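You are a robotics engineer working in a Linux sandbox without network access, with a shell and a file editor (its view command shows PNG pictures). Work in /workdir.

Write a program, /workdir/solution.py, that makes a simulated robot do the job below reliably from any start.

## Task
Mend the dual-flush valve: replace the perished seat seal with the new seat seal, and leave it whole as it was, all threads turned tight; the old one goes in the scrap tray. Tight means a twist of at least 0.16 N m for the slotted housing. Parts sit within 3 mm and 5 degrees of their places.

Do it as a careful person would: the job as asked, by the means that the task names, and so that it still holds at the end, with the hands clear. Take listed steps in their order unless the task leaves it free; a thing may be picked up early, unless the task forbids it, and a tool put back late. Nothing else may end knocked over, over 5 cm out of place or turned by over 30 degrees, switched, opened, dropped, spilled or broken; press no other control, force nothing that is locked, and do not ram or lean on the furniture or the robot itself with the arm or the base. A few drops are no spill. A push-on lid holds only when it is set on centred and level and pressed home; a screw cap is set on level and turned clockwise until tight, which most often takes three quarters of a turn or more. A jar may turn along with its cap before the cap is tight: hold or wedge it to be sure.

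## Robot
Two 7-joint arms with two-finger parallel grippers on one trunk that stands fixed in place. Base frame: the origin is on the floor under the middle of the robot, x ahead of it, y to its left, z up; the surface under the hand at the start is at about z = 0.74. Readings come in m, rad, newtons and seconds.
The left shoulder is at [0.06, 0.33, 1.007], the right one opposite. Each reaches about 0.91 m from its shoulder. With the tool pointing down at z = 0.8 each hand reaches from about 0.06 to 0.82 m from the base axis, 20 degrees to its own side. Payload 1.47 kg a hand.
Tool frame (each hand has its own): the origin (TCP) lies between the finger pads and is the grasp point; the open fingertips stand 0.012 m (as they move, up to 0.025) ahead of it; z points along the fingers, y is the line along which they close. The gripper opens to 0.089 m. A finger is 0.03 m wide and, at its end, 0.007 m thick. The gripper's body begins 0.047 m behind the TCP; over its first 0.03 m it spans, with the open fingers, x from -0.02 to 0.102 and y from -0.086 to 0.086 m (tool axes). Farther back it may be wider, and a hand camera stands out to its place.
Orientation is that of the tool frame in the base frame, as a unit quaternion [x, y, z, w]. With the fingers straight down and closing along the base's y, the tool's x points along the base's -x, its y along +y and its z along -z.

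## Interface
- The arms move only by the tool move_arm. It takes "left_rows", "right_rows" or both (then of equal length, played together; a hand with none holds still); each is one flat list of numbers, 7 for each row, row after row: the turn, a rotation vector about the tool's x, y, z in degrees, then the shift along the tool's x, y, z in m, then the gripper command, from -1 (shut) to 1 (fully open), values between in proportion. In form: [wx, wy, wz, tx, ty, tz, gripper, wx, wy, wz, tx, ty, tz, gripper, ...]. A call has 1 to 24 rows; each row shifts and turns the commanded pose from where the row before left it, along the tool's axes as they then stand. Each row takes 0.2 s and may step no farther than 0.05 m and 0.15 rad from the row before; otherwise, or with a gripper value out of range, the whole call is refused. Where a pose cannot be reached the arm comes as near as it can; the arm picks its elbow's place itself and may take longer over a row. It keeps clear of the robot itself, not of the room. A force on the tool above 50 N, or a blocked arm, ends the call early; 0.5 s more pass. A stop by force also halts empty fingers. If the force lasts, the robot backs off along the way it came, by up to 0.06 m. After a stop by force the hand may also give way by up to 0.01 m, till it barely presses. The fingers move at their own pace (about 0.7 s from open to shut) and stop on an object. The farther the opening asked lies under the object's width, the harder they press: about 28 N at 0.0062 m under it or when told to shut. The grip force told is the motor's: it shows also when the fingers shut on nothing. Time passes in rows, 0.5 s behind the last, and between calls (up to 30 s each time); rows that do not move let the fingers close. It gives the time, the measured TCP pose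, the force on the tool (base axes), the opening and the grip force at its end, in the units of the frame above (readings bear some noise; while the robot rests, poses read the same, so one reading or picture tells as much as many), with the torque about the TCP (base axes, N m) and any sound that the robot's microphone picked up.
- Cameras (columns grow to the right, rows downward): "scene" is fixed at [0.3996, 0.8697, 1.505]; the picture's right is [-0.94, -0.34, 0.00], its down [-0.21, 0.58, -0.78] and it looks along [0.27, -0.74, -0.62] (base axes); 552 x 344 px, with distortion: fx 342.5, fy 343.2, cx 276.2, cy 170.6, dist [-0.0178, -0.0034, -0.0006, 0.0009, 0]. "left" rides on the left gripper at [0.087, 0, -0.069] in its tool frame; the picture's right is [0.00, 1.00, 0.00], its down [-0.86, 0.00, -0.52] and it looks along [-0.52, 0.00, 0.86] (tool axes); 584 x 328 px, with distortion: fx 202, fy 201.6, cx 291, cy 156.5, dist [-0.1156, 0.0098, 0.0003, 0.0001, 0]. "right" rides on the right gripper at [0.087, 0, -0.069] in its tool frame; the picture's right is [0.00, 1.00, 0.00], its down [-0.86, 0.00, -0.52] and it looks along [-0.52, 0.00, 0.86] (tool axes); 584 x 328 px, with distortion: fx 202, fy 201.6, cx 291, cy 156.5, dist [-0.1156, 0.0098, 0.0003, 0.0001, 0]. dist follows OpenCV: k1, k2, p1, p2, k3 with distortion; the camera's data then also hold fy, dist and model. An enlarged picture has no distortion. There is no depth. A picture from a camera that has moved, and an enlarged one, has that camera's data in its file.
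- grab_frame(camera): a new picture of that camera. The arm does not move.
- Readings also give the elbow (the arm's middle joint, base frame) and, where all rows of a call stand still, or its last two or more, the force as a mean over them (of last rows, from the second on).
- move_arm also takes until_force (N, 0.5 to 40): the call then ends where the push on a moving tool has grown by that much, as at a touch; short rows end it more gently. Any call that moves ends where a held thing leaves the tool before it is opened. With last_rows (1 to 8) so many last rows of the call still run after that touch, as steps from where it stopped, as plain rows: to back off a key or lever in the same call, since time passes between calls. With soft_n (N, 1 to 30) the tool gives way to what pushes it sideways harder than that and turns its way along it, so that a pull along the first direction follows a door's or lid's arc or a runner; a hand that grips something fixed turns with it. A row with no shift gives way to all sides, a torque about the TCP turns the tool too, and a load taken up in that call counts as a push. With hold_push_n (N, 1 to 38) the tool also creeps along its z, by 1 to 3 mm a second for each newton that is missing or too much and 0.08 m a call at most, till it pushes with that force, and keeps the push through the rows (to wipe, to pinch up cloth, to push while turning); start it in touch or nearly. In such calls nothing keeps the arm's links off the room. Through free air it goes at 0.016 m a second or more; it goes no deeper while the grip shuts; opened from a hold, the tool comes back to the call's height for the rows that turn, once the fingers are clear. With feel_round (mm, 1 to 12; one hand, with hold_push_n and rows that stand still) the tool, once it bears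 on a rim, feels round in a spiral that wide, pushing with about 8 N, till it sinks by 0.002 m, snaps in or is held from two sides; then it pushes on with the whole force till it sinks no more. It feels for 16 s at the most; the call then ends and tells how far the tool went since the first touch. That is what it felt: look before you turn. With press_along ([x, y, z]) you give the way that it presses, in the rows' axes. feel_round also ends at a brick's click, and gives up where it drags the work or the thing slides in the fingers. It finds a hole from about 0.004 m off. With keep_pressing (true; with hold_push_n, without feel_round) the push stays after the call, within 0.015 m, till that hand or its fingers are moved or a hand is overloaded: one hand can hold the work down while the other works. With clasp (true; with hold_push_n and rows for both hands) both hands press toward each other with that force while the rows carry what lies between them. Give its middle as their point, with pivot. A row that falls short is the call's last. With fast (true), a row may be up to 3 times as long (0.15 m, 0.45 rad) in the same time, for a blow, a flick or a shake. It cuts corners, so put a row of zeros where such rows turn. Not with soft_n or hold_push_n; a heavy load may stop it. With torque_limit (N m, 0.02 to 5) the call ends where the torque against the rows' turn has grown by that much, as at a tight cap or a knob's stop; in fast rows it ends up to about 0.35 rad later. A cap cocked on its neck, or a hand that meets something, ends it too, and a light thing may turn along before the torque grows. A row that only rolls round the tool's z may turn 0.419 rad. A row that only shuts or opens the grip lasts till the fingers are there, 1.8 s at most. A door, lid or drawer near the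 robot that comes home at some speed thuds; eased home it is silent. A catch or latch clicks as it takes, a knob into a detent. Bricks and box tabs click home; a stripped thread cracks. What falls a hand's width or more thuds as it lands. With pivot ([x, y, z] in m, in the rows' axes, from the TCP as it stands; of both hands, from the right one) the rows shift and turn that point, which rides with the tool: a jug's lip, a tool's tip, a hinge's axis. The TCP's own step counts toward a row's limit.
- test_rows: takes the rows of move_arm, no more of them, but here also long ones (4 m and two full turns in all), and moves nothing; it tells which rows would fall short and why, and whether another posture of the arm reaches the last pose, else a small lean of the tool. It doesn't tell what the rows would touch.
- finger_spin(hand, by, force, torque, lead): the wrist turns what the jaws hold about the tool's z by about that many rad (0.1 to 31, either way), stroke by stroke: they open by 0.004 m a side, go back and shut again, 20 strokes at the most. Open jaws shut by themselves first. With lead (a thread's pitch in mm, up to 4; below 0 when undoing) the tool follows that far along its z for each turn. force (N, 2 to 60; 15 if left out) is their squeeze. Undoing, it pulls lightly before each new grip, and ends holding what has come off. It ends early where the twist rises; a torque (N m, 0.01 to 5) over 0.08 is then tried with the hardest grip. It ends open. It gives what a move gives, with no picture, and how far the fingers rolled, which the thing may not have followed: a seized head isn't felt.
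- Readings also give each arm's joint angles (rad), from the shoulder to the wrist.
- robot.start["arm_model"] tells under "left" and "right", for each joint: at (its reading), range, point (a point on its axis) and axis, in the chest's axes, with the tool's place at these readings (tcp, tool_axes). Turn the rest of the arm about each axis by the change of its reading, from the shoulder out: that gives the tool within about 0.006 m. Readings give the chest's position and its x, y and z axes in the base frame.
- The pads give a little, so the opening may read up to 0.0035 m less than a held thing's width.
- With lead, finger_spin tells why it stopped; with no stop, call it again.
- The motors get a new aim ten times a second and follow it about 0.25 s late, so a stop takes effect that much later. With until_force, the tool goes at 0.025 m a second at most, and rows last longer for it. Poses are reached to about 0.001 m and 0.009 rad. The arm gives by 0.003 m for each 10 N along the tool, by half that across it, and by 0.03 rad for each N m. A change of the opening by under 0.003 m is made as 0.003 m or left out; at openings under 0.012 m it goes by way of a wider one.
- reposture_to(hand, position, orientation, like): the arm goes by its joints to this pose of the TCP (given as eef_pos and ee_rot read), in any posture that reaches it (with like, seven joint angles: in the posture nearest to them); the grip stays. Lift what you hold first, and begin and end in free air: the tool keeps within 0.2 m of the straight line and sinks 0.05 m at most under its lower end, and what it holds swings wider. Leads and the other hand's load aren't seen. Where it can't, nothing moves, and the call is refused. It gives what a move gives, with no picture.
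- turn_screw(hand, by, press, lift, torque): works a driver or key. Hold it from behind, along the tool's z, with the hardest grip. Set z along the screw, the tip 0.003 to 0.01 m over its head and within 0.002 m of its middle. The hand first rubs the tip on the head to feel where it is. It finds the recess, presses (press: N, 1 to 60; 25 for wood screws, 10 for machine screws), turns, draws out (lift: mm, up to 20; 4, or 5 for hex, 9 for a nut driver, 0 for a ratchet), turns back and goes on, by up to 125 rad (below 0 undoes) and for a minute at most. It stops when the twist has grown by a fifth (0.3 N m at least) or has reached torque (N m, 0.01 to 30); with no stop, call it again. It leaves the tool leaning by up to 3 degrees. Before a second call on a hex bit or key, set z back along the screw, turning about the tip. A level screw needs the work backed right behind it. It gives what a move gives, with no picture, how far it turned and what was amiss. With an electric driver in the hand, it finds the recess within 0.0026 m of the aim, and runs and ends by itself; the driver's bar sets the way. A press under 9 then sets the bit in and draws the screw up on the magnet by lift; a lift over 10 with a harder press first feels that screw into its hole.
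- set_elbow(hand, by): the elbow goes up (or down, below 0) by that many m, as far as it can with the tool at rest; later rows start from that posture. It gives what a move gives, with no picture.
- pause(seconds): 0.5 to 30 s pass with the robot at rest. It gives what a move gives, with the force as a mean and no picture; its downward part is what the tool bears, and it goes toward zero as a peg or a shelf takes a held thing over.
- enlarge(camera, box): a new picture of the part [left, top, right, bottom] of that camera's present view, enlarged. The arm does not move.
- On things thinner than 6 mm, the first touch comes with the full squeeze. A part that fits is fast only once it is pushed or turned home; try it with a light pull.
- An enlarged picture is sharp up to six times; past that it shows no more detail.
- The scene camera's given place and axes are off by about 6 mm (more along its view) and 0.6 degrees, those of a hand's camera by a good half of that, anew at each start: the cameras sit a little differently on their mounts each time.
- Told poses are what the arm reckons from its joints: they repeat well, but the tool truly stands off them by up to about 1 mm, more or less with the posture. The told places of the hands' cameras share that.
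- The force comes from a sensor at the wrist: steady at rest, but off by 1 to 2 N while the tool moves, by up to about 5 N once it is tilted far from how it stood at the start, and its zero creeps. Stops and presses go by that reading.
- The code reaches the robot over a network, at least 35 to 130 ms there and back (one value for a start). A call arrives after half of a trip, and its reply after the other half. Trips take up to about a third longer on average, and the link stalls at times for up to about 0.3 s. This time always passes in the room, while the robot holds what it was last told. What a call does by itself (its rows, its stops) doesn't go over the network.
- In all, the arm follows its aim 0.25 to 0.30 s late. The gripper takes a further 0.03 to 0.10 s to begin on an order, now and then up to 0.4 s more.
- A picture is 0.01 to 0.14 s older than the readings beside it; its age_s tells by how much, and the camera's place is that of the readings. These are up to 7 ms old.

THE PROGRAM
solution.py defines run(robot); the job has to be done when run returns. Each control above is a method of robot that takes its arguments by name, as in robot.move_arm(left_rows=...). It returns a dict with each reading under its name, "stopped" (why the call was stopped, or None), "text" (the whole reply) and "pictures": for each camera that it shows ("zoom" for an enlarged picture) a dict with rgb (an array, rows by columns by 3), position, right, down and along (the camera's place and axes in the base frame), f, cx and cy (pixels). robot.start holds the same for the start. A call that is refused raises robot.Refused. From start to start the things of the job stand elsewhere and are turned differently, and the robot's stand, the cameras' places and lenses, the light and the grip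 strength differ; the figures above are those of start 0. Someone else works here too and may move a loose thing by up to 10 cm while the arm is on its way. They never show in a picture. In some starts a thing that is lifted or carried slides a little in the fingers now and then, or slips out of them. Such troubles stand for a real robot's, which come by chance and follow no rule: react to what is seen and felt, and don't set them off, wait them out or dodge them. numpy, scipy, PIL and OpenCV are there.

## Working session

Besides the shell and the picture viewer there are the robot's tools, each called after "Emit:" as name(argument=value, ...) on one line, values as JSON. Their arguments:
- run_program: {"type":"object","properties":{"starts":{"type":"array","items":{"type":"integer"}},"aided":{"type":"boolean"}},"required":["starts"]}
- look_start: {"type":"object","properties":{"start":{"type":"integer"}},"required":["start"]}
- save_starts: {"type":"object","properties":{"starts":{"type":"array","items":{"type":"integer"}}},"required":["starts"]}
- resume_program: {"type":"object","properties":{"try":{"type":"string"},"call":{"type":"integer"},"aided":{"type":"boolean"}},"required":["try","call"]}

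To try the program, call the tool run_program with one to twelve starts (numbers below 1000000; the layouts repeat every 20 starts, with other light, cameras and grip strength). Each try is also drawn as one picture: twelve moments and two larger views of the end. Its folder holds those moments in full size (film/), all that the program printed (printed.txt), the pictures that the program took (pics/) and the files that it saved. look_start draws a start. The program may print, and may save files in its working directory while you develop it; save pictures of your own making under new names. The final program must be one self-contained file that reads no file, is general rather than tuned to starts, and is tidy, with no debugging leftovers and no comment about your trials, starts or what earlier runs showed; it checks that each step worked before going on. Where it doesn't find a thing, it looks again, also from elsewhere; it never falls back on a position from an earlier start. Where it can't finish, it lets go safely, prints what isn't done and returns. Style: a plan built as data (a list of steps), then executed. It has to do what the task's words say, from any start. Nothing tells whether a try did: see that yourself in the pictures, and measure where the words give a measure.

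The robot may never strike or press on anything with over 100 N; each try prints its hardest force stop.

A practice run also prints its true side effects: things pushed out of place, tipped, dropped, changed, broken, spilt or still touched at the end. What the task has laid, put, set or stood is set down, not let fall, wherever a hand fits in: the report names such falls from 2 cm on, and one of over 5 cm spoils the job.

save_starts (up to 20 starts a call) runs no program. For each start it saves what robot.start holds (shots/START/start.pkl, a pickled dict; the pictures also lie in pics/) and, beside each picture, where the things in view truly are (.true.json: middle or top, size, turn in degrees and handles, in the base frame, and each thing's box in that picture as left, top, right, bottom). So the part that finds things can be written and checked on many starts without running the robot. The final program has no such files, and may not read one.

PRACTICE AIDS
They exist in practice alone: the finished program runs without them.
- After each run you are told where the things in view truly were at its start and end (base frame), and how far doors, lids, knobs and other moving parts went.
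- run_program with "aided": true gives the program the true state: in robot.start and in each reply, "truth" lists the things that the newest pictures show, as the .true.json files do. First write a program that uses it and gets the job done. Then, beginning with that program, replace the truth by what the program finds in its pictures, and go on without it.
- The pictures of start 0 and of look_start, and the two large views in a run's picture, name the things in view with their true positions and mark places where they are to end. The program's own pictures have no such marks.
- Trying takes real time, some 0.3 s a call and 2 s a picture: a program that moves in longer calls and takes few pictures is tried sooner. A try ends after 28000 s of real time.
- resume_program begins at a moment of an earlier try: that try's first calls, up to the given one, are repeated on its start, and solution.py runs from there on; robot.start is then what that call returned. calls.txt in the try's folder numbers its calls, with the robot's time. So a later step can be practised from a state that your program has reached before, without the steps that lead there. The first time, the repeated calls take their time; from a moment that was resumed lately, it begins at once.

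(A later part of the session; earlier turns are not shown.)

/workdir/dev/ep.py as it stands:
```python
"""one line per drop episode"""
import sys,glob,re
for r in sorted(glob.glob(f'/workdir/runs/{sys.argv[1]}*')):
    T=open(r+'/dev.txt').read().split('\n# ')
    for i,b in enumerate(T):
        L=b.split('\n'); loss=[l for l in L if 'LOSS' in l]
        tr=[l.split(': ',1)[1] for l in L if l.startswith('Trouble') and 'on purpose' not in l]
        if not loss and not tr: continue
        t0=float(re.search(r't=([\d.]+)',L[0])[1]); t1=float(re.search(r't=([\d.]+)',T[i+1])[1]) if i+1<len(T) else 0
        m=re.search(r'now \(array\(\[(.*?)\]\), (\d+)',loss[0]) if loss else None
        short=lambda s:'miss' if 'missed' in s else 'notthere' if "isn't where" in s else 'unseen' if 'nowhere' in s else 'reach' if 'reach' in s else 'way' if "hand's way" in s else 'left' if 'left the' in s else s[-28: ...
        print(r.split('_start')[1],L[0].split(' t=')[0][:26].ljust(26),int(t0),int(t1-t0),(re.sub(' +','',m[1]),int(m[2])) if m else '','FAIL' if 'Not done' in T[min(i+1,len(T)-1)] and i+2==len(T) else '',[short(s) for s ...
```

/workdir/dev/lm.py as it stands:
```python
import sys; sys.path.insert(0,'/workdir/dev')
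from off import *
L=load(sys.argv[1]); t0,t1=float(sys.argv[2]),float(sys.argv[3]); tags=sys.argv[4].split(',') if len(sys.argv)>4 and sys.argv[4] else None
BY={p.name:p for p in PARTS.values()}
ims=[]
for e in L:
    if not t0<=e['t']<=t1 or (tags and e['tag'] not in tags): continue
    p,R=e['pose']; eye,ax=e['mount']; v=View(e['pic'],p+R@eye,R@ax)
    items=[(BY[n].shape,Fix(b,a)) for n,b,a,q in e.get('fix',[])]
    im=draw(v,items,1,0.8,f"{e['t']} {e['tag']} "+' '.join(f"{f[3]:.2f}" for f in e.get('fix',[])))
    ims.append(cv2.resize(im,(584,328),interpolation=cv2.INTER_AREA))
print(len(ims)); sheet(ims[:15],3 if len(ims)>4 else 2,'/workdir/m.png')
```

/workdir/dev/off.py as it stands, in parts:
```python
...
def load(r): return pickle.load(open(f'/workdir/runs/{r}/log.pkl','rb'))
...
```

Emit:
run_program(starts=[0,1,2,3,4,5,6,7,8,9,10,11], aided=true)

```text
start 0: the program ran to its end; ended at 1072 s after 711 calls; force stops 0; side effects: none; picture: runs/038_start0/film.png
truly, at the start (base frame, m): new seat seal middle [0.623, 0.455, 0.76], turned -83.0 degrees; stop collar middle [0.61, 0.16, 0.934], turned -90.0 degrees; slotted housing middle [0.61, 0.16, 0.865], turned -90.0 degrees; top cap middle [0.61, 0.16, 0.974], turned -90.0 degrees; perished seat seal middle [0.61, 0.16, 0.825], turned -90.0 degrees; scrap top [0.612, -0.101, 0.744], turned -57.0 degrees
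truly, at the end (base frame, m): new seat seal middle [0.61, 0.16, 0.825], turned -113.0 degrees; lift disc middle [0.61, 0.159, 0.837], turned -90.0 degrees; half-flush float middle [0.61, 0.159, 0.865], turned -90.0 degrees; ballast ring middle [0.61, 0.16, 0.891], turned -83.0 degrees; stop collar middle [0.61, 0.16, 0.934], turned -118.0 degrees; slotted housing middle [0.61, 0.16, 0.865], turned -156.0 degrees; top cap middle [0.61, 0.16, 0.974], turned -160.0 degrees; perished seat seal middle [0.609, -0.098, 0.748], turned -110.0 degrees; scrap top [0.618, -0.108, 0.744], turned -55.0 degrees
Trouble while trying to take off the top cap: dropped on purpose
Trouble while trying to take off the stop collar: dropped on purpose
Trouble while trying to take off the housing: dropped on purpose
Trouble while trying to fit the ballast ring: dropped on purpose
Trouble while trying to press on the top cap: dropped on purpose
The valve is mended.

start 1: the program ran to its end; ended at 312 s after 261 calls; force stops 0; side effects: none; picture: runs/038_start1/film.png
truly, at the start (base frame, m): new seat seal middle [0.684, 0.12, 0.76], turned -103.0 degrees; stop collar middle [0.66, -0.19, 0.934], turned -90.0 degrees; slotted housing middle [0.66, -0.19, 0.865], turned -90.0 degrees; top cap middle [0.66, -0.19, 0.974], turned -90.0 degrees; scrap top [0.666, -0.514, 0.744], turned -127.0 degrees
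truly, at the end (base frame, m): new seat seal middle [0.684, 0.12, 0.76], turned -103.0 degrees; stop collar middle [0.66, -0.19, 0.934], turned -90.0 degrees; slotted housing middle [0.66, -0.19, 0.865], turned -90.0 degrees; top cap middle [0.481, -0.13, 0.755], turned -154.0 degrees; perished seat seal middle [0.66, -0.19, 0.825], turned -90.0 degrees; scrap top [0.666, -0.514, 0.744], turned -127.0 degrees
Trouble while trying to take off the top cap: the fingers missed the top cap
Trouble while trying to take off the top cap: the top cap isn't where it seemed to be
Trouble while trying to take off the top cap: the top cap isn't where it seemed to be
Trouble while trying to take off the top cap: the top cap isn't where it seemed to be
Trouble while trying to take off the top cap: the top cap isn't where it seemed to be
Trouble while trying to take off the top cap: the fingers missed the top cap
Trouble while trying to take off the top cap: the top cap isn't where it seemed to be
Not done: take off the top cap; take off the stop collar; unscrew the housing; take off the housing; take off the ballast ring; take off the float; take off the lift disc

start 2: the program ran to its end; ended at 2306 s after 955 calls; force stops 0; side effects: none; picture: runs/038_start2/film.png
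truly, at the start (base frame, m): new seat seal middle [0.599, 0.245, 0.76], turned -64.0 degrees; stop collar middle [0.61, -0.04, 0.934], turned -90.0 degrees; slotted housing middle [0.61, -0.04, 0.865], turned -90.0 degrees; top cap middle [0.61, -0.04, 0.974], turned -90.0 degrees; scrap top [0.649, -0.351, 0.744], turned -115.0 degrees
truly, at the end (base frame, m): new seat seal middle [0.611, -0.039, 0.825], turned -91.0 degrees; lift disc middle [0.611, -0.04, 0.837], turned -90.0 degrees; half-flush float middle [0.61, -0.039, 0.865], turned -90.0 degrees; ballast ring middle [0.609, -0.04, 0.891], turned -148.0 degrees; stop collar middle [0.511, -0.22, 0.749], turned -104.0 degrees; slotted housing middle [0.712, 0.108, 0.791], turned -112.0 degrees; top cap middle [0.432, -0.04, 0.751], turned -79.0 degrees; perished seat seal middle [0.639, -0.351, 0.748], turned -120.0 degrees; scrap top [0.649, -0.35, 0.744], turned -115.0 degrees
Trouble while trying to fit the housing: the slotted housing is nowhere to be seen
Trouble while trying to fit the housing: the hand can't get at the place of the slotted housing
Trouble while trying to fit the housing: the slotted housing isn't where it seemed to be
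Trouble while trying to fit the housing: the slotted housing isn't where it seemed to be
Trouble while trying to fit the housing: a pose was out of reach
Trouble while trying to fit the housing: the slotted housing isn't where it seemed to be
Trouble while trying to fit the housing: the slotted housing isn't where it seemed to be
Not done: fit the housing; screw the housing tight; fit the stop collar; press on the top cap

start 3: the program ran to its end; ended at 273 s after 238 calls; force stops 0; side effects: none; picture: runs/038_start3/film.png
truly, at the start (base frame, m): new seat seal middle [0.608, 0.276, 0.76], turned -63.0 degrees; stop collar middle [0.61, -0.04, 0.934], turned -90.0 degrees; slotted housing middle [0.61, -0.04, 0.865], turned -90.0 degrees; top cap middle [0.61, -0.04, 0.974], turned -90.0 degrees; perished seat seal middle [0.61, -0.04, 0.825], turned -90.0 degrees; scrap top [0.659, -0.313, 0.744], turned -70.0 degrees
truly, at the end (base frame, m): new seat seal middle [0.608, 0.276, 0.76], turned -63.0 degrees; stop collar middle [0.61, -0.04, 0.934], turned -90.0 degrees; slotted housing middle [0.61, -0.04, 0.865], turned -90.0 degrees; top cap middle [0.22, -0.164, 0.751], turned -48.0 degrees; perished seat seal middle [0.61, -0.04, 0.825], turned -90.0 degrees; scrap top [0.659, -0.313, 0.744], turned -70.0 degrees
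Trouble while trying to take off the top cap: the top cap isn't where it seemed to be
Trouble while trying to take off the top cap: the top cap isn't where it seemed to be
Trouble while trying to take off the top cap: the top cap isn't where it seemed to be
Trouble while trying to take off the top cap: the top cap isn't where it seemed to be
Trouble while trying to take off the top cap: the fingers missed the top cap
Trouble while trying to take off the top cap: the top cap isn't where it seemed to be
Trouble while trying to take off the top cap: the top cap isn't where it seemed to be
Not done: take off the top cap; take off the stop collar; unscrew the housing; take off the housing; take off the ballast ring; take off the float; take off the lift disc

start 4: the program ran to its end; ended at 930 s after 668 calls; force stops 0; side effects: none; picture: runs/038_start4/film.png
truly, at the start (base frame, m): new seat seal middle [0.676, 0.093, 0.76], turned -84.0 degrees; stop collar middle [0.66, -0.19, 0.934], turned -90.0 degrees; slotted housing middle [0.66, -0.19, 0.865], turned -90.0 degrees; top cap middle [0.66, -0.19, 0.974], turned -90.0 degrees; scrap top [0.68, -0.416, 0.744], turned -89.0 degrees
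truly, at the end (base frame, m): new seat seal middle [0.66, -0.19, 0.825], turned -104.0 degrees; stop collar middle [0.66, -0.191, 0.934], turned -148.0 degrees; slotted housing middle [0.66, -0.19, 0.865], turned -70.0 degrees; top cap middle [0.66, -0.19, 0.974], turned -90.0 degrees; perished seat seal middle [0.67, -0.416, 0.748], turned -108.0 degrees; scrap top [0.681, -0.416, 0.744], turned -89.0 degrees
Trouble while trying to take off the stop collar: dropped on purpose
Trouble while trying to take off the float: dropped on purpose
Trouble while trying to fit the ballast ring: the ballast ring isn't where it seemed to be
Trouble while trying to fit the ballast ring: dropped on purpose
Trouble while trying to fit the ballast ring: the fingers missed the ballast ring
Trouble while trying to fit the ballast ring: the ballast ring isn't where it seemed to be
Trouble while trying to fit the stop collar: dropped on purpose
The valve is mended.

start 5: the program ran to its end; ended at 1038 s after 745 calls; force stops 0; side effects: none; picture: runs/038_start5/film.png
truly, at the start (base frame, m): new seat seal middle [0.623, 0.428, 0.76], turned -80.0 degrees; stop collar middle [0.61, 0.16, 0.934], turned -90.0 degrees; slotted housing middle [0.61, 0.16, 0.865], turned -90.0 degrees; top cap middle [0.61, 0.16, 0.974], turned -90.0 degrees; scrap top [0.593, -0.108, 0.744], turned -75.0 degrees
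truly, at the end (base frame, m): new seat seal middle [0.61, 0.16, 0.825], turned -105.0 degrees; lift disc middle [0.609, 0.16, 0.837], turned -101.0 degrees; stop collar middle [0.61, 0.16, 0.934], turned -83.0 degrees; slotted housing middle [0.61, 0.16, 0.865], turned -74.0 degrees; top cap middle [0.61, 0.16, 0.974], turned 130.0 degrees; perished seat seal middle [0.588, -0.1, 0.748], turned -119.0 degrees; scrap top [0.594, -0.108, 0.744], turned -75.0 degrees
Trouble while trying to take off the top cap: dropped on purpose
Trouble while trying to take off the stop collar: dropped on purpose
Trouble while trying to take off the stop collar: stopped in row 5 (left hand): the held thing left the tool; the commanded pose is now the measured one
Trouble while trying to take off the lift disc: dropped on purpose
Trouble while trying to fit the ballast ring: dropped on purpose
Trouble while trying to press on the top cap: dropped on purpose
The valve is mended.

start 6: the program ran to its end; ended at 241 s after 233 calls; force stops 0; side effects: dv cap on the floor; picture: runs/038_start6/film.png
truly, at the start (base frame, m): new seat seal middle [0.654, -0.029, 0.76], turned -91.0 degrees; stop collar middle [0.61, -0.34, 0.934], turned -90.0 degrees; slotted housing middle [0.61, -0.34, 0.865], turned -90.0 degrees; top cap middle [0.61, -0.34, 0.974], turned -90.0 degrees; scrap top [0.592, -0.584, 0.744], turned -75.0 degrees
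truly, at the end (base frame, m): new seat seal middle [0.654, -0.029, 0.76], turned -91.0 degrees; stop collar middle [0.61, -0.34, 0.934], turned -90.0 degrees; slotted housing middle [0.61, -0.34, 0.865], turned -90.0 degrees; top cap middle [1.037, 1.349, 0.015], turned 96.0 degrees; scrap top [0.592, -0.584, 0.744], turned -75.0 degrees
Trouble while trying to take off the top cap: the fingers missed the top cap
Trouble while trying to take off the top cap: the top cap isn't where it seemed to be
Trouble while trying to take off the top cap: the hand can't get at the place of the top cap
Trouble while trying to take off the top cap: the top cap isn't where it seemed to be
Trouble while trying to take off the top cap: the top cap isn't where it seemed to be
Trouble while trying to take off the top cap: the top cap isn't where it seemed to be
Trouble while trying to take off the top cap: the top cap isn't where it seemed to be
Not done: take off the top cap; take off the stop collar; unscrew the housing; take off the housing; take off the ballast ring; take off the float; take off the lift disc

start 7: the program ran to its end; ended at 557 s after 407 calls; force stops 0; side effects: dv weight on the floor; picture: runs/038_start7/film.png
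truly, at the start (base frame, m): new seat seal middle [0.642, 0.372, 0.76], turned -82.0 degrees; stop collar middle [0.61, 0.06, 0.934], turned -90.0 degrees; slotted housing middle [0.61, 0.06, 0.865], turned -90.0 degrees; top cap middle [0.61, 0.06, 0.974], turned -90.0 degrees; scrap top [0.657, -0.233, 0.744], turned -59.0 degrees
truly, at the end (base frame, m): new seat seal middle [0.642, 0.372, 0.76], turned -82.0 degrees; lift disc middle [0.61, 0.06, 0.837], turned -90.0 degrees; half-flush float middle [0.61, 0.06, 0.865], turned -90.0 degrees; stop collar middle [0.472, -0.12, 0.749], turned 71.0 degrees; slotted housing middle [0.369, -0.28, 0.8], turned -113.0 degrees; top cap middle [0.429, 0.04, 0.751], turned -101.0 degrees; perished seat seal middle [0.61, 0.06, 0.825], turned -90.0 degrees; scrap top [0.657, -0.233, 0.744], turned -59.0 degrees
Trouble while trying to take off the ballast ring: the ballast ring isn't where it seemed to be
Trouble while trying to take off the ballast ring: the ballast ring isn't where it seemed to be
Trouble while trying to take off the ballast ring: the ballast ring isn't where it seemed to be
Trouble while trying to take off the ballast ring: the hand can't get at the place of the ballast ring
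Trouble while trying to take off the ballast ring: the hand can't get at the place of the ballast ring
Trouble while trying to take off the ballast ring: something is in the hand's way
Trouble while trying to take off the ballast ring: something is in the hand's way
Not done: take off the ballast ring; take off the float; take off the lift disc; lay the perished seal in the scrap tray; see that the valve stands where it stood; fit th

start 8: the program ran to its end; ended at 1390 s after 980 calls; force stops 0; side effects: none; picture: runs/038_start8/film.png
truly, at the start (base frame, m): new seat seal middle [0.659, 0.198, 0.76], turned -94.0 degrees; stop collar middle [0.66, -0.09, 0.934], turned -90.0 degrees; slotted housing middle [0.66, -0.09, 0.865], turned -90.0 degrees; top cap middle [0.66, -0.09, 0.974], turned -90.0 degrees; scrap top [0.647, -0.344, 0.744], turned -64.0 degrees
truly, at the end (base frame, m): new seat seal middle [0.661, -0.09, 0.825], turned -119.0 degrees; stop collar middle [0.661, -0.089, 0.934], turned -37.0 degrees; slotted housing middle [0.66, -0.09, 0.865], turned -128.0 degrees; top cap middle [0.66, -0.09, 0.974], turned 165.0 degrees; perished seat seal middle [0.64, -0.347, 0.748], turned -159.0 degrees; scrap top [0.647, -0.344, 0.744], turned -64.0 degrees
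Trouble while trying to lay the perished seal in the scrap tray: dropped on purpose
Trouble while trying to fit the lift disc: dropped on purpose
Trouble while trying to fit the ballast ring: dropped on purpose
Trouble while trying to fit the ballast ring: a pose was out of reach
Trouble while trying to fit the housing: dropped on purpose
Trouble while trying to press on the top cap: dropped on purpose
Trouble while trying to press on the top cap: the fingers missed the top cap
The valve is mended.

start 9: the program ran to its end; ended at 1222 s after 854 calls; force stops 0; side effects: none; picture: runs/038_start9/film.png
truly, at the start (base frame, m): new seat seal middle [0.634, 0.261, 0.76], turned -99.0 degrees; stop collar middle [0.61, -0.04, 0.934], turned -90.0 degrees; slotted housing middle [0.61, -0.04, 0.865], turned -90.0 degrees; top cap middle [0.61, -0.04, 0.974], turned -90.0 degrees; scrap top [0.617, -0.266, 0.744], turned -74.0 degrees
truly, at the end (base frame, m): new seat seal middle [0.609, -0.04, 0.825], turned -124.0 degrees; lift disc middle [0.61, -0.039, 0.837], turned -58.0 degrees; half-flush float middle [0.611, -0.04, 0.865], turned -44.0 degrees; ballast ring middle [0.61, -0.04, 0.891], turned -179.0 degrees; stop collar middle [0.673, 0.172, 0.749], turned 177.0 degrees; slotted housing middle [0.216, -0.322, 0.769], turned -117.0 degrees; top cap middle [0.422, -0.057, 0.751], turned -69.0 degrees; perished seat seal middle [0.605, -0.268, 0.748], turned -111.0 degrees; scrap top [0.618, -0.266, 0.744], turned -74.0 degrees
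Trouble while trying to fit the housing: the slotted housing isn't where it seemed to be
Trouble while trying to fit the housing: the hand can't get at the place of the slotted housing
Trouble while trying to fit the housing: the hand can't get at the place of the slotted housing
Trouble while trying to fit the housing: the hand can't get at the place of the slotted housing
Trouble while trying to fit the housing: the hand can't get at the place of the slotted housing
Trouble while trying to fit the housing: the hand can't get at the place of the slotted housing
Trouble while trying to fit the housing: the hand can't get at the place of the slotted housing
Not done: fit the housing; screw the housing tight; fit the stop collar; press on the top cap

start 10: the program ran to its end; ended at 1034 s after 712 calls; force stops 0; side effects: none; picture: runs/038_start10/film.png
truly, at the start (base frame, m): new seat seal middle [0.651, 0.123, 0.76], turned -93.0 degrees; stop collar middle [0.66, -0.19, 0.934], turned -90.0 degrees; slotted housing middle [0.66, -0.19, 0.865], turned -90.0 degrees; top cap middle [0.66, -0.19, 0.974], turned -90.0 degrees; scrap top [0.672, -0.462, 0.744], turned -83.0 degrees
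truly, at the end (base frame, m): new seat seal middle [0.66, -0.19, 0.825], turned -118.0 degrees; lift disc middle [0.66, -0.189, 0.837], turned -24.0 degrees; half-flush float middle [0.661, -0.19, 0.865], turned -88.0 degrees; ballast ring middle [1.088, 0.258, 0.756], turned -83.0 degrees; stop collar middle [0.52, -0.351, 0.749], turned 7.0 degrees; slotted housing middle [0.463, -0.57, 0.8], turned -118.0 degrees; top cap middle [0.479, -0.13, 0.751], turned -77.0 degrees; perished seat seal middle [0.665, -0.463, 0.748], turned 29.0 degrees; scrap top [0.673, -0.462, 0.744], turned -83.0 degrees
Trouble while trying to fit the ballast ring: the ballast ring isn't where it seemed to be
Trouble while trying to fit the ballast ring: the ballast ring isn't where it seemed to be
Trouble while trying to fit the ballast ring: the ballast ring isn't where it seemed to be
Trouble while trying to fit the ballast ring: the ballast ring isn't where it seemed to be
Trouble while trying to fit the ballast ring: the ballast ring isn't where it seemed to be
Trouble while trying to fit the ballast ring: the ballast ring isn't where it seemed to be
Trouble while trying to fit the ballast ring: something is in the hand's way
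Not done: fit the ballast ring; fit the housing; screw the housing tight; fit the stop collar; press on the top cap

start 11: the program ran to its end; ended at 273 s after 207 calls; force stops 0; side effects: dv cap on the floor; picture: runs/038_start11/film.png
truly, at the start (base frame, m): new seat seal middle [0.625, 0.311, 0.76], turned -71.0 degrees; stop collar middle [0.61, 0.06, 0.934], turned -90.0 degrees; slotted housing middle [0.61, 0.06, 0.865], turned -90.0 degrees; top cap middle [0.61, 0.06, 0.974], turned -90.0 degrees; scrap top [0.628, -0.193, 0.744], turned -88.0 degrees
truly, at the end (base frame, m): new seat seal middle [0.625, 0.311, 0.76], turned -71.0 degrees; lift disc middle [0.61, 0.06, 0.837], turned -90.0 degrees; stop collar middle [0.61, 0.06, 0.934], turned -90.0 degrees; slotted housing middle [0.61, 0.06, 0.865], turned -90.0 degrees; perished seat seal middle [0.61, 0.06, 0.825], turned -90.0 degrees; scrap top [0.628, -0.193, 0.744], turned -88.0 degrees
Trouble while trying to take off the top cap: the fingers missed the top cap
Trouble while trying to take off the top cap: the fingers missed the top cap
Trouble while trying to take off the top cap: the top cap isn't where it seemed to be
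Trouble while trying to take off the top cap: the top cap isn't where it seemed to be
Trouble while trying to take off the top cap: the top cap isn't where it seemed to be
Trouble while trying to take off the top cap: the top cap isn't where it seemed to be
Trouble while trying to take off the top cap: the top cap isn't where it seemed to be
Not done: take off the top cap; take off the stop collar; unscrew the housing; take off the housing; take off the ballast ring; take off the float; take off the lift disc
```

```bash
cd /workdir; python3 dev/ep.py 038; for s in 1 3; do echo "=== $s"; sed -n '/# take off the top cap/,/# take the hands/p' runs/038_start$s/dev.txt | cut -c1-150 | head -34; done
```

```text
0 take off the top cap       15 145 ('-0.117,-0.066,0.016', 90)  []
0 take off the stop collar   161 64 ('-0.194,-0.248,0.009', 0)  []
0 take off the housing       282 183 ('0.126,0.262,0.029', 90)  []
0 fit the ballast ring       771 79 ('-0.112,-0.213,0.006', 0)  []
0 press on the top cap       1001 65 ('-0.052,-0.022,0.029', 0)  []
1 take off the top cap       14 293 ('-0.1,0.025,0.017', 90) FAIL ['miss', 'notthere', 'notthere', 'notthere', 'notthere', 'miss', 'notthere']
10 take off the stop collar   46 65 ('-0.09,-0.136,0.009', 180)  []
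10 lay the perished seal in t 315 132 ('-0.256,-0.146,0.004', 180)  []
10 fit the new seal           451 97   [" seal isn't down on its seat"]
10 fit the lift disc          548 84 ('-0.138,0.316,0.008', 0)  []
10 fit the ballast ring       683 346 ('0.427,0.449,0.016', 109) FAIL ['notthere', 'notthere', 'notthere', 'notthere', 'notthere', 'notthere', 'way']
11 take off the top cap       14 253 ('-0.437,-0.702,-0.725', 90) FAIL ['miss', 'miss', 'notthere', 'notthere', 'notthere', 'notthere', 'notthere']
2 take off the top cap       15 55 ('-0.057,-0.027,0.028', 0)  []
2 take off the ballast ring  189 62 ('-0.127,0.039,0.005', 0)  []
2 fit the housing            553 1748 ('0.102,0.148,0.05', 117) FAIL ['unseen', 'place of the slotted housing', 'notthere', 'notthere', 'reach', 'notthere', 'notthere']
3 take off the top cap       15 253 ('-0.39,-0.124,0.011', 180) FAIL ['notthere', 'notthere', 'notthere', 'notthere', 'miss', 'notthere', 'notthere']
4 take off the stop collar   41 61 ('-0.146,0.051,0.009', 0)  []
4 take off the float         224 107 ('-0.086,0.185,0.023', 90)  []
4 fit the ballast ring       546 166 ('-0.081,-0.075,0.017', 46)  ['notthere', 'miss', 'notthere']
4 fit the stop collar        818 73 ('-0.235,0.361,0.009', 180)  []
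5 take off the top cap       14 56 ('-0.065,-0.049,0.029', 0)  []
5 take off the stop collar   71 93 ('-0.143,-0.048,0.009', 0)  ['left']
5 take off the lift disc     318 104 ('-0.286,-0.03,0.008', 0)  []
5 fit the ballast ring       607 74 ('-0.177,-0.247,0.006', 0)  []
5 press on the top cap       826 206 ('0.037,-0.1,0.015', 90)  []
6 take off the top cap       19 218 ('0.391,1.574,-0.724', 90) FAIL ['miss', 'notthere', ' at the place of the top cap', 'notthere', 'notthere', 'notthere', 'notthere']
7 take off the stop collar   45 62 ('-0.061,-0.212,0.009', 0)  []
7 take off the ballast ring  201 351 ('-0.968,2.122,-0.734', 0) FAIL ['notthere', 'notthere', 'notthere', 'he place of the ballast ring', 'he place of the ballast ring', 'way', 'way']
8 take off the stop collar   44 59 ('-0.056,0.056,0.027', 0)  []
8 take off the housing       156 165 ('-0.109,0.092,0.029', 90)  []
8 take off the lift disc     389 117 ('-0.172,0.142,0.008', 180)  []
8 lay the perished seal in t 507 71 ('-0.037,-0.07,0.022', 0)  []
8 fit the lift disc          634 126 ('-0.238,0.066,0.008', 180)  []
8 fit the ballast ring       810 91 ('-0.067,-0.041,0.024', 0)  ['reach']
8 fit the housing            902 193 ('-0.246,0.112,0.029', 90)  []
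8 press on the top cap       1190 195 ('-0.139,-0.35,0.011', 180)  ['miss']
9 fit the new seal           306 103   [" seal isn't down on its seat"]
9 fit the lift disc          410 206 ('-0.059,0.098,0.011', 167)  ['miss']
9 fit the float              616 123 ('-0.071,-0.402,0.023', 90)  []
9 fit the ballast ring       739 90 ('-0.101,-0.011,0.006', 180)  ['miss']
9 fit the housing            830 386 ('-0.403,-0.28,0.029', 90) FAIL ['notthere', 'place of the slotted housing', 'place of the slotted housing', 'place of the slotted housing', 'place of the slotted housing', 'place of the slotted housing', 'place of the slotted housing']
=== 1
# take off the top cap t=14.7 call=21
   ! t=25.4 ['heard: pop']
  hand top cap t=26.4 q=0.80 tilt=0.5 err=[-2.1, 0.6, -0.6] T=0 yaw=-90.0
     slide [-1.8, 0.0, 0.3] gap 0.0308 gf 28.2
   ! t=29.8 ['heard: thud']
  DROP mode 0
Trouble while trying to take off the top cap: dropped on purpose
  LOSS top cap t 32.4 hand at [-0.037  0.013  0.277] now (array([-0.1  ,  0.025,  0.017]), 90) True
Trouble while trying to take off the top cap: the fingers missed the top cap
  mouth g=0.71 q=0.83 shift [-0.3, 0.4, -0.0] err [-1.1, 2.1, -0.5]
  spot top cap t=52.0 q=0.99 tilt=90.0 err=[-3.6, 1.4, -1.0] T=90 yaw=-90.0 ax=0
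  exam top cap t=55.4 q=0.76 tilt=90.0 err=[-1.4, 1.4, -0.8] T=90 yaw=-90.0 ax=0
  choose right pick at [-0.12  0.03] d 0.51 lean 32 swing 19 room 12.8 cost 0.122 spent 2
  near top cap t=64.8 q=0.67 tilt=90.0 err=[-2.8, 1.3, -0.6] T=90 yaw=-90.0 ax=1
  closed gap 0.0304 [2.46, -0.63, -2.13, 2.31, -1.87, 0.58, -1.34]
  choose right lay at [-0.19  0.08] d 0.47 lean 32 swing 92 room 62.7 cost 0.019 spent 1
  spot top cap t=96.8 q=0.87 tilt=0.0 err=[-0.0, 0.3, -4.5] T=90 yaw=-154.0
  exam top cap t=99.1 q=0.76 tilt=90.0 err=[-2.0, 2.7, -0.3] T=90 yaw=-154.0 ax=-153
  choose right pick at [-0.19  0.05] d 0.45 lean 22 swing -1 room 79.1 cost 0.05 spent 1
  near top cap t=107.6 NONE true=([0.481, -0.13, 0.755], 90) seen=True
Trouble while trying to take off the top cap: the top cap isn't where it seemed to be
  mouth g=0.69 q=0.85 shift [0.1, -0.3, 0.0] err [-0.6, 1.4, -0.5]
  spot top cap t=117.1 q=0.89 tilt=0.0 err=[-1.6, 2.5, -4.5] T=90 yaw=-154.0
  exam top cap t=119.7 q=0.88 tilt=47.0 err=[-1.0, 2.0, 0.9] T=90 yaw=-154.0 ax=-89
  choose right pick at [-0.18  0.05] d 0.46 lean -48 swing 113 room 29.9 cost 0.05 spent 2
  near top cap t=131.3 NONE true=([0.481, -0.13, 0.755], 90) seen=True
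Trouble while trying to take off the top cap: the top cap isn't where it seemed to be
  mouth g=0.68 q=0.83 shift [-0.3, -0.4, -0.0] err [-1.0, 1.3, -0.5]
  spot top cap t=142.2 NONE true=([0.481, -0.13, 0.755], 90) seen=True
  spot top cap t=143.5 q=0.60 tilt=90.0 err=[360.9, 541.3, -0.0] T=90 yaw=-154.0 ax=-60
  exam top cap t=146.7 NONE true=([0.481, -0.13, 0.755], 90) seen=True
  spot top cap t=146.7 q=0.55 tilt=90.0 err=[580.1, 407.6, -0.0] T=90 yaw=-154.0 ax=80
  exam top cap t=149.5 NONE true=([0.481, -0.13, 0.755], 90) seen=True
  spot top cap t=149.5 q=0.54 tilt=90.0 err=[477.9, 511.8, -0.0] T=90 yaw=-154.0 ax=120
=== 3
# take off the top cap t=15.3 call=21
   ! t=25.8 ['heard: pop']
  hand top cap t=26.8 q=0.83 tilt=0.2 err=[1.0, 0.4, -0.3] T=0 yaw=-90.0
     slide [-0.1, 0.0, -0.4] gap 0.0304 gf 27.4
   ! t=32.3 ['heard: thud']
  DROP mode 2
Trouble while trying to take off the top cap: dropped on purpose
  LOSS top cap t 35.0 hand at [-0.124 -0.006  0.328] now (array([-0.39 , -0.124,  0.011]), 180) True
  mouth g=0.91 q=0.85 shift [0.4, -0.2, 0.0] err [0.9, 0.1, 0.4]
  spot top cap t=40.9 NONE true=([0.22, -0.164, 0.751], 180) seen=True
  spot top cap t=42.2 q=0.61 tilt=90.0 err=[633.7, 631.9, 4.9] T=180 yaw=-48.0 ax=-140
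  exam top cap t=45.4 q=0.79 tilt=0.0 err=[876.5, 242.5, 0.4] T=180 yaw=-48.0
  choose left pick at [-0.11  0.73] d 0.57 lean 42 swing 16 room 190.7 cost 0.0 spent 2
  near top cap t=61.6 NONE true=([0.22, -0.164, 0.751], 180) seen=True
Trouble while trying to take off the top cap: the top cap isn't where it seemed to be
  mouth g=0.89 q=0.78 shift [0.2, -0.0, -0.0] err [0.7, 0.3, 0.4]
  spot top cap t=81.0 q=0.76 tilt=90.0 err=[830.2, 445.7, 4.9] T=180 yaw=-48.0 ax=120
  exam top cap t=81.0 NONE true=([0.22, -0.164, 0.751], 180) seen=True
  spot top cap t=81.0 q=0.64 tilt=90.0 err=[787.3, 366.3, 4.9] T=180 yaw=-48.0 ax=80
  exam top cap t=81.0 q=0.62 tilt=0.0 err=[794.2, 366.7, 0.3] T=180 yaw=-48.0
  choose left pick at [-0.16  0.71] d 0.52 lean 42 swing 36 room 149.2 cost 0.0 spent 3
  near top cap t=91.6 NONE true=([0.22, -0.164, 0.751], 180) seen=True
Trouble while trying to take off the top cap: the top cap isn't where it seemed to be
  mouth g=0.91 q=0.75 shift [0.3, 0.0, 0.0] err [0.8, 0.3, 0.4]
  spot top cap t=110.5 q=0.71 tilt=90.0 err=[839.0, 382.9, 4.9] T=180 yaw=-48.0 ax=-60
  exam top cap t=110.5 q=0.71 tilt=90.0 err=[838.6, 387.2, 4.8] T=180 yaw=-48.0 ax=-70
  choose left pick at [-0.17  0.76] d 0.55 lean 22 swing 64 room 225.8 cost 0.05 spent 4
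  near top cap t=121.6 NONE true=([0.22, -0.164, 0.751], 180) seen=True
Trouble while trying to take off the top cap: the top cap isn't where it seemed to be
  mouth g=0.87 q=0.79 shift [-0.0, -0.2, 0.0] err [0.4, 0.1, 0.4]
  spot top cap t=141.3 q=0.85 tilt=90.0 err=[803.8, 390.0, 4.9] T=180 yaw=-48.0 ax=120
  exam top cap t=141.3 q=0.68 tilt=90.0 err=[803.3, 392.4, 5.0] T=180 yaw=-48.0 ax=-66
  choose left pick at [-0.27  0.75] d 0.47 lean 42 swing 60 room 190.7 cost 0.05 spent 5
  near top cap t=151.4 NONE true=([0.22, -0.164, 0.751], 180) seen=True
```

```bash
cd /workdir; for r in 02[0-9] 030 032 033 034 037; do python3 dev/ep.py $r 2>/dev/null | grep "'left'" | cut -c1-140; done; for s in 9 10; do sed -n '/# fit the new seal/,/# fit the lift/p' runs/038_start$s/dev.txt | grep -E 'hand|slide|down|seat|level|DROP|LOSS' | cut -c1-130; done
```

```text
27 take off the ballast ring  162 68 ('-0.14,0.16,0.006', 0)  ['left']
27 fit the ballast ring       583 490 ('-0.138,0.164,0.006', 0)  ['left', 'ring catches on its way down', 'ring catches on its way down', 'r
32 fit the new seal           359 76 ('-0.018,0.144,0.003', 0)  ['left']
35 fit the new seal           296 161 ('-0.001,0.084,0.02', 47) FAIL ['left', 'miss', 'notthere', 'notthere', 'notthere', 'notthere', 'notth
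42 press on the top cap       734 262 ('-0.18,-0.001,0.348', 0)  ['arm finds no way to its side', 'arm finds no way to its side', 'arm finds
43 take off the float         191 108 ('-0.065,-0.386,0.019', 0)  ['left', 'left']
43 take off the lift disc     299 58 ('-0.001,-0.001,0.096', 0)  ['left']
43 fit the new seal           396 646 ('-0.001,0.001,0.238', 15) FAIL ['seal catches on its way down', 'seal catches on its way down', 'seal
42 fit the lift disc          407 153 ('-0.299,0.376,0.008', 0)  ['left', 'left', 'miss']
43 take off the top cap       14 224 ('-0.128,0.119,0.015', 90)  ['left', 'notthere']
52 take off the stop collar   46 70 ('-0.103,0.178,0.009', 0)  ['left']
55 take off the ballast ring  180 73 ('-0.167,-0.392,0.005', 0)  ['left']
55 fit the float              473 120 ('-0.132,0.328,0.022', 90)  ['left']
56 fit the stop collar        722 70 ('-0.144,0.167,0.009', 0)  ['left']
57 take off the ballast ring  163 54 ('-0.,0.001,0.151', 0)  ['left']
59 lay the perished seal in t 284 138 ('0.242,-0.365,0.004', 0)  ['left']
73 take off the ballast ring  158 90 ('0.,0.,0.151', 0)  ['left', 'left']
73 take off the float         248 74 ('-0.214,-0.281,0.02', 0)  ['left']
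75 fit the ballast ring       462 91 ('-0.039,0.13,0.006', 0)  ['notthere', 'left']
  spot new seat  t=315.2 q=0.95 tilt=0.0 err=[2.0, 0.4, 0.3] T=0 yaw=-99.0
  exam new seat  t=315.2 q=0.90 tilt=0.0 err=[1.2, 1.7, 0.3] T=0 yaw=-99.0
  near new seat  t=325.1 q=1.00 tilt=0.0 err=[1.2, 0.1, 0.5] T=0 yaw=-99.0
  hand new seat  t=331.0 q=0.89 tilt=1.1 err=[1.2, 0.2, 0.7] T=1 yaw=-98.0
     slide [0.2, 0.0, -0.8] gap 0.0367 gf 5.2
  hand new seat  t=338.2 q=0.93 tilt=1.7 err=[0.3, 0.4, 0.2] T=2 yaw=-124.0
     slide [0.3, 0.2, -0.8] gap 0.0364 gf 4.8
  down 4.2 [ 0.   0.1 -0.2] stops 0
  seat new seat  t=359.1 q=0.84 tilt=5.3 err=[1.3, -0.1, 0.6] T=5 yaw=-123.0
     level 2.3
Trouble while trying to fit the new seal: the new seat seal isn't down on its seat
  hand new seat  t=386.3 q=0.91 tilt=3.4 err=[1.2, 0.7, 0.6] T=5 yaw=-123.0
     slide [1.3, -0.0, -1.8] gap 0.0364 gf 5.4
  hand new seat  t=389.2 q=0.96 tilt=3.7 err=[1.0, 0.6, 1.4] T=5 yaw=-124.0
     slide [1.5, -0.1, -1.9] gap 0.0364 gf 5.7
  down 4.2 [-0.3  0.1 -1. ] stops 0
  seat new seat  t=410.4 q=0.79 tilt=0.5 err=[2.1, 0.5, 0.2] T=0 yaw=-124.0
     level -0.1
  spot new seat  t=453.4 q=0.98 tilt=0.0 err=[-1.1, -2.2, 0.4] T=0 yaw=-93.0
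  exam new seat  t=453.4 q=0.93 tilt=0.0 err=[0.7, -2.0, 0.2] T=0 yaw=-93.0
  near new seat  t=462.5 q=1.00 tilt=0.0 err=[1.6, -1.4, 0.4] T=0 yaw=-93.0
  hand new seat  t=469.6 q=0.89 tilt=1.5 err=[1.2, -1.5, 0.4] T=0 yaw=-93.0
     slide [0.3, -0.0, -2.4] gap 0.0365 gf 5.4
  hand new seat  t=478.3 q=0.85 tilt=1.2 err=[1.0, -1.3, 0.9] T=0 yaw=-117.0
     slide [0.4, 0.0, -2.3] gap 0.0365 gf 5.4
  down 4.3 [-0.5  0.7  0.3] stops 0
  seat new seat  t=500.6 q=0.89 tilt=3.2 err=[2.6, -0.8, 0.2] T=0 yaw=-117.0
     level -0.2
Trouble while trying to fit the new seal: the new seat seal isn't down on its seat
  hand new seat  t=522.3 q=0.92 tilt=1.4 err=[1.3, -0.7, -1.2] T=1 yaw=-117.0
     slide [-0.3, 0.1, -0.7] gap 0.0365 gf 5.1
  hand new seat  t=525.8 q=0.83 tilt=1.2 err=[0.7, -1.7, 0.3] T=1 yaw=-118.0
     slide [-0.1, 0.1, -0.7] gap 0.0365 gf 5.2
  down 4.4 [-0.5  0.7  0.4] stops 0
  seat new seat  t=548.1 q=0.89 tilt=2.8 err=[2.4, -0.9, -0.0] T=0 yaw=-118.0
     level -0.4
```

```bash
cd /workdir; python3 dev/lm.py 038_start1 50 135 examine,measure
```

```text
9
```

View /workdir/m.png

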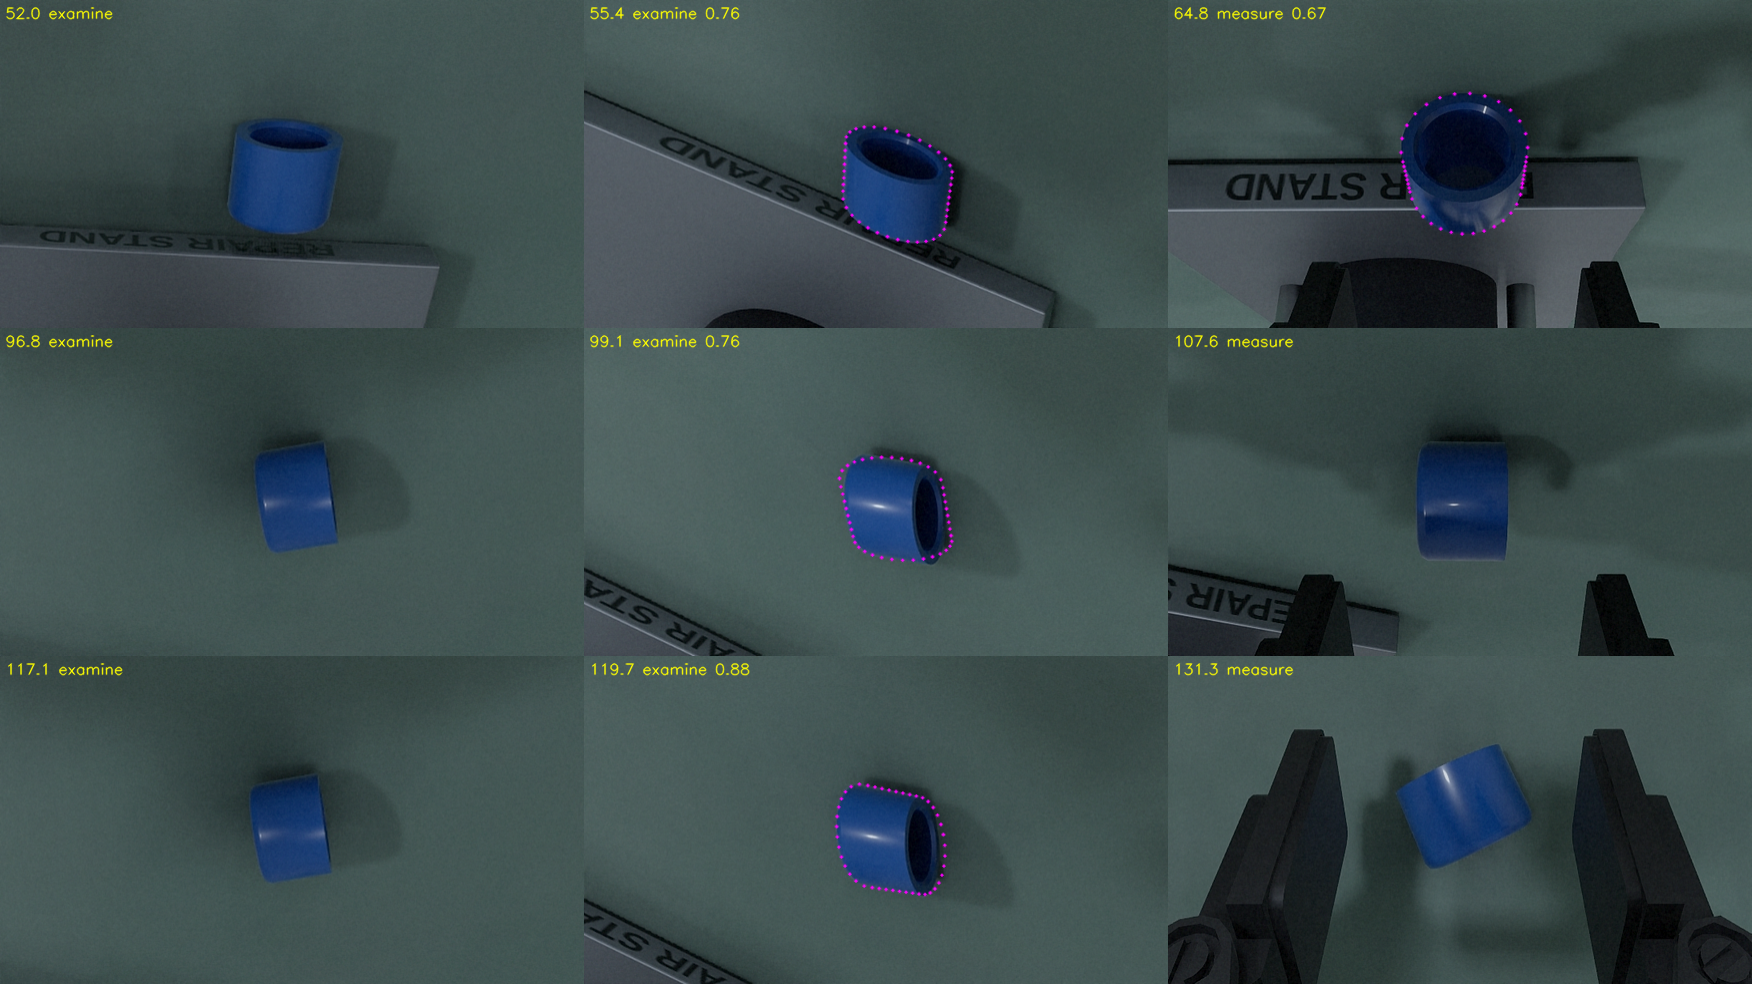

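```bash
cd /workdir; python3 - <<'E'
import pickle,glob,collections
for r in sorted(glob.glob('runs/037*'))[:6]:
    L=pickle.load(open(r+'/log.pkl','rb')); first={}; last={}
    for e in L:
        for n,t in e['truth'].items():
            if 'centre' in t:
                first.setdefault(n,t); 
                if abs(t['centre'][2]-first[n]['centre'][2])<0.003 or n.startswith('new'): last[n]=t
    print(r[-7:],[(n[:8],first[n]['centre'][2],last[n]['centre'][2],last[n]['tilt']) for n in first if n[:3] in('new','per','lif','hal','bal','slo','sto','top') and 'board' not in n])
E
sed -n '/# fit the housing/,/# take the hands/p' runs/038_start9/dev.txt | cut -c1-190 | head -44
```

```text
start67 [('new seat', 0.76, 0.825, 0), ('stop col', 0.934, 0.934, 0), ('slotted ', 0.865, 0.865, 0), ('top cap', 0.974, 0.974, 0), ('perished', 0.825, 0.825, 0), ('half-flu', 0.865, 0.865, 0), ('ballast ', 0.891, 0.891, 0), ('lift dis', 1.005, 1.005, 1)]
start68 [('new seat', 0.76, 0.825, 0), ('stop col', 0.934, 0.934, 0), ('slotted ', 0.865, 0.865, 0), ('top cap', 0.974, 0.974, 0), ('perished', 0.825, 0.825, 0), ('half-flu', 0.865, 0.865, 0), ('ballast ', 0.891, 0.891, 0), ('lift dis', 1.005, 1.005, 1)]
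start69 [('new seat', 0.76, 0.825, 0), ('stop col', 0.934, 0.934, 0), ('slotted ', 0.865, 0.865, 0), ('top cap', 0.974, 0.974, 0), ('perished', 0.825, 0.825, 0), ('half-flu', 0.865, 0.865, 0), ('ballast ', 0.891, 0.891, 0), ('lift dis', 1.005, 1.002, 0)]
start70 [('new seat', 0.76, 0.825, 0), ('stop col', 0.934, 0.934, 0), ('slotted ', 0.865, 0.865, 0), ('top cap', 0.974, 0.974, 0), ('perished', 0.825, 0.825, 0), ('half-flu', 0.865, 0.865, 0), ('ballast ', 0.891, 0.891, 0), ('lift dis', 1.005, 1.005, 1)]
start71 [('new seat', 0.76, 0.825, 0), ('stop col', 0.934, 0.934, 0), ('slotted ', 0.865, 0.865, 0), ('top cap', 0.974, 0.974, 0), ('perished', 0.825, 0.825, 0), ('half-flu', 0.865, 0.865, 0), ('ballast ', 0.891, 0.891, 0), ('lift dis', 1.005, 1.005, 0)]
start72 [('new seat', 0.76, 0.825, 0), ('stop col', 0.934, 0.934, 0), ('slotted ', 0.865, 0.865, 0), ('top cap', 0.974, 0.974, 0), ('perished', 0.825, 0.825, 0), ('half-flu', 0.865, 0.865, 0), ('ballast ', 0.891, 0.891, 0), ('lift dis', 1.005, 1.005, 0)]
# fit the housing t=830.5 call=579
  spot slotted h t=834.4 q=1.00 tilt=0.0 err=[-1.2, 1.5, 0.3] T=0 yaw=-35.0
  exam slotted h t=834.4 q=0.84 tilt=0.0 err=[-0.2, 0.6, -0.9] T=0 yaw=-35.0
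  choose right pick at [-0.32  0.26] d 0.59 lean 42 swing 16 room 126.0 cost 0.0 spent 1
  near slotted h t=843.6 q=0.78 tilt=0.0 err=[-0.0, 0.3, 0.7] T=0 yaw=-35.0
  hand slotted h t=852.2 q=0.86 tilt=0.8 err=[0.7, 0.5, 0.4] T=0 yaw=-35.0
     slide [0.1, 0.0, 0.2] gap 0.0581 gf 27.9
   ! t=857.0 ['heard: thud']
  DROP mode 2
Trouble while trying to fit the housing: dropped on purpose
  LOSS slotted housing t 859.6 hand at [-0.145  0.12   0.279] now (array([-0.403, -0.28 ,  0.029]), 90) True
  mouth g=0.84 q=0.80 shift [-0.1, 0.4, 0.0] err [1.0, 1.2, 0.3]
  spot slotted h t=867.0 q=0.63 tilt=90.0 err=[483.9, 56.8, 18.9] T=90 yaw=-115.0 ax=0
  exam slotted h t=867.0 NONE true=([0.208, -0.319, 0.769], 90) seen=True
  spot slotted h t=867.0 NONE true=([0.208, -0.319, 0.769], 90) seen=True
  spot slotted h t=872.5 q=0.70 tilt=90.0 err=[429.3, 39.6, 18.9] T=90 yaw=-115.0 ax=180
  exam slotted h t=872.5 NONE true=([0.208, -0.319, 0.769], 90) seen=True
  spot slotted h t=872.5 q=0.62 tilt=90.0 err=[602.8, 308.0, 0.9] T=90 yaw=-115.0 ax=160
  exam slotted h t=893.5 NONE true=([0.209, -0.319, 0.769], 90) seen=True
  spot slotted h t=893.5 q=0.58 tilt=90.0 err=[621.3, 238.1, 0.9] T=90 yaw=-115.0 ax=160
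  exam slotted h t=893.5 NONE true=([0.209, -0.319, 0.769], 90) seen=True
  spot slotted h t=893.5 q=0.57 tilt=90.0 err=[230.3, -478.0, 0.9] T=90 yaw=-115.0 ax=0
  exam slotted h t=919.5 NONE true=([0.209, -0.319, 0.769], 90) seen=True
  spot slotted h t=926.3 q=0.54 tilt=90.0 err=[1058.8, 423.8, 0.9] T=90 yaw=-115.0 ax=0
  exam slotted h t=937.1 NONE true=([0.209, -0.319, 0.769], 90) seen=True
  spot slotted h t=937.1 q=0.51 tilt=90.0 err=[1111.3, 301.3, 0.9] T=90 yaw=-115.0 ax=-20
  exam slotted h t=948.8 NONE true=([0.209, -0.319, 0.769], 90) seen=True
  spot slotted h t=948.8 q=0.51 tilt=90.0 err=[449.2, -358.8, 0.9] T=90 yaw=-115.0 ax=-100
  exam slotted h t=966.9 q=0.60 tilt=90.0 err=[523.1, 270.8, 1.4] T=90 yaw=-115.0 ax=84
  choose right pick at [ 0.16 -0.18] d 0.72 lean -48 swing 120 room 20.6 cost 0.13 spent 1
  near slotted h t=979.0 NONE true=([0.21, -0.32, 0.769], 90) seen=True
Trouble while trying to fit the housing: the slotted housing isn't where it seemed to be
  mouth g=0.79 q=0.76 shift [0.2, 0.7, 0.0] err [1.3, 1.5, 0.3]
  spot slotted h t=990.1 q=0.52 tilt=90.0 err=[447.3, 243.1, 18.9] T=90 yaw=-115.0 ax=80
  exam slotted h t=990.1 NONE true=([0.211, -0.32, 0.769], 90) seen=True
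  spot slotted h t=990.1 q=0.51 tilt=90.0 err=[590.0, 118.2, 0.9] T=90 yaw=-115.0 ax=-100
  exam slotted h t=1001.5 q=0.63 tilt=90.0 err=[535.9, 280.7, -0.0] T=90 yaw=-115.0 ax=87
Trouble while trying to fit the housing: the hand can't get at the place of the slotted housing
  mouth g=0.82 q=0.75 shift [-0.3, 0.6, 0.0] err [0.9, 1.4, 0.3]
  spot slotted h t=1016.7 q=0.50 tilt=90.0 err=[343.2, 410.5, 0.9] T=90 yaw=-115.0 ax=0
  exam slotted h t=1016.7 NONE true=([0.211, -0.32, 0.769], 90) seen=True
  spot slotted h t=1016.7 NONE true=([0.211, -0.32, 0.769], 90) seen=True
  spot slotted h t=1027.2 q=0.62 tilt=90.0 err=[401.7, -151.0, 0.9] T=90 yaw=-115.0 ax=180
  exam slotted h t=1037.9 NONE true=([0.211, -0.321, 0.769], 90) seen=True
```

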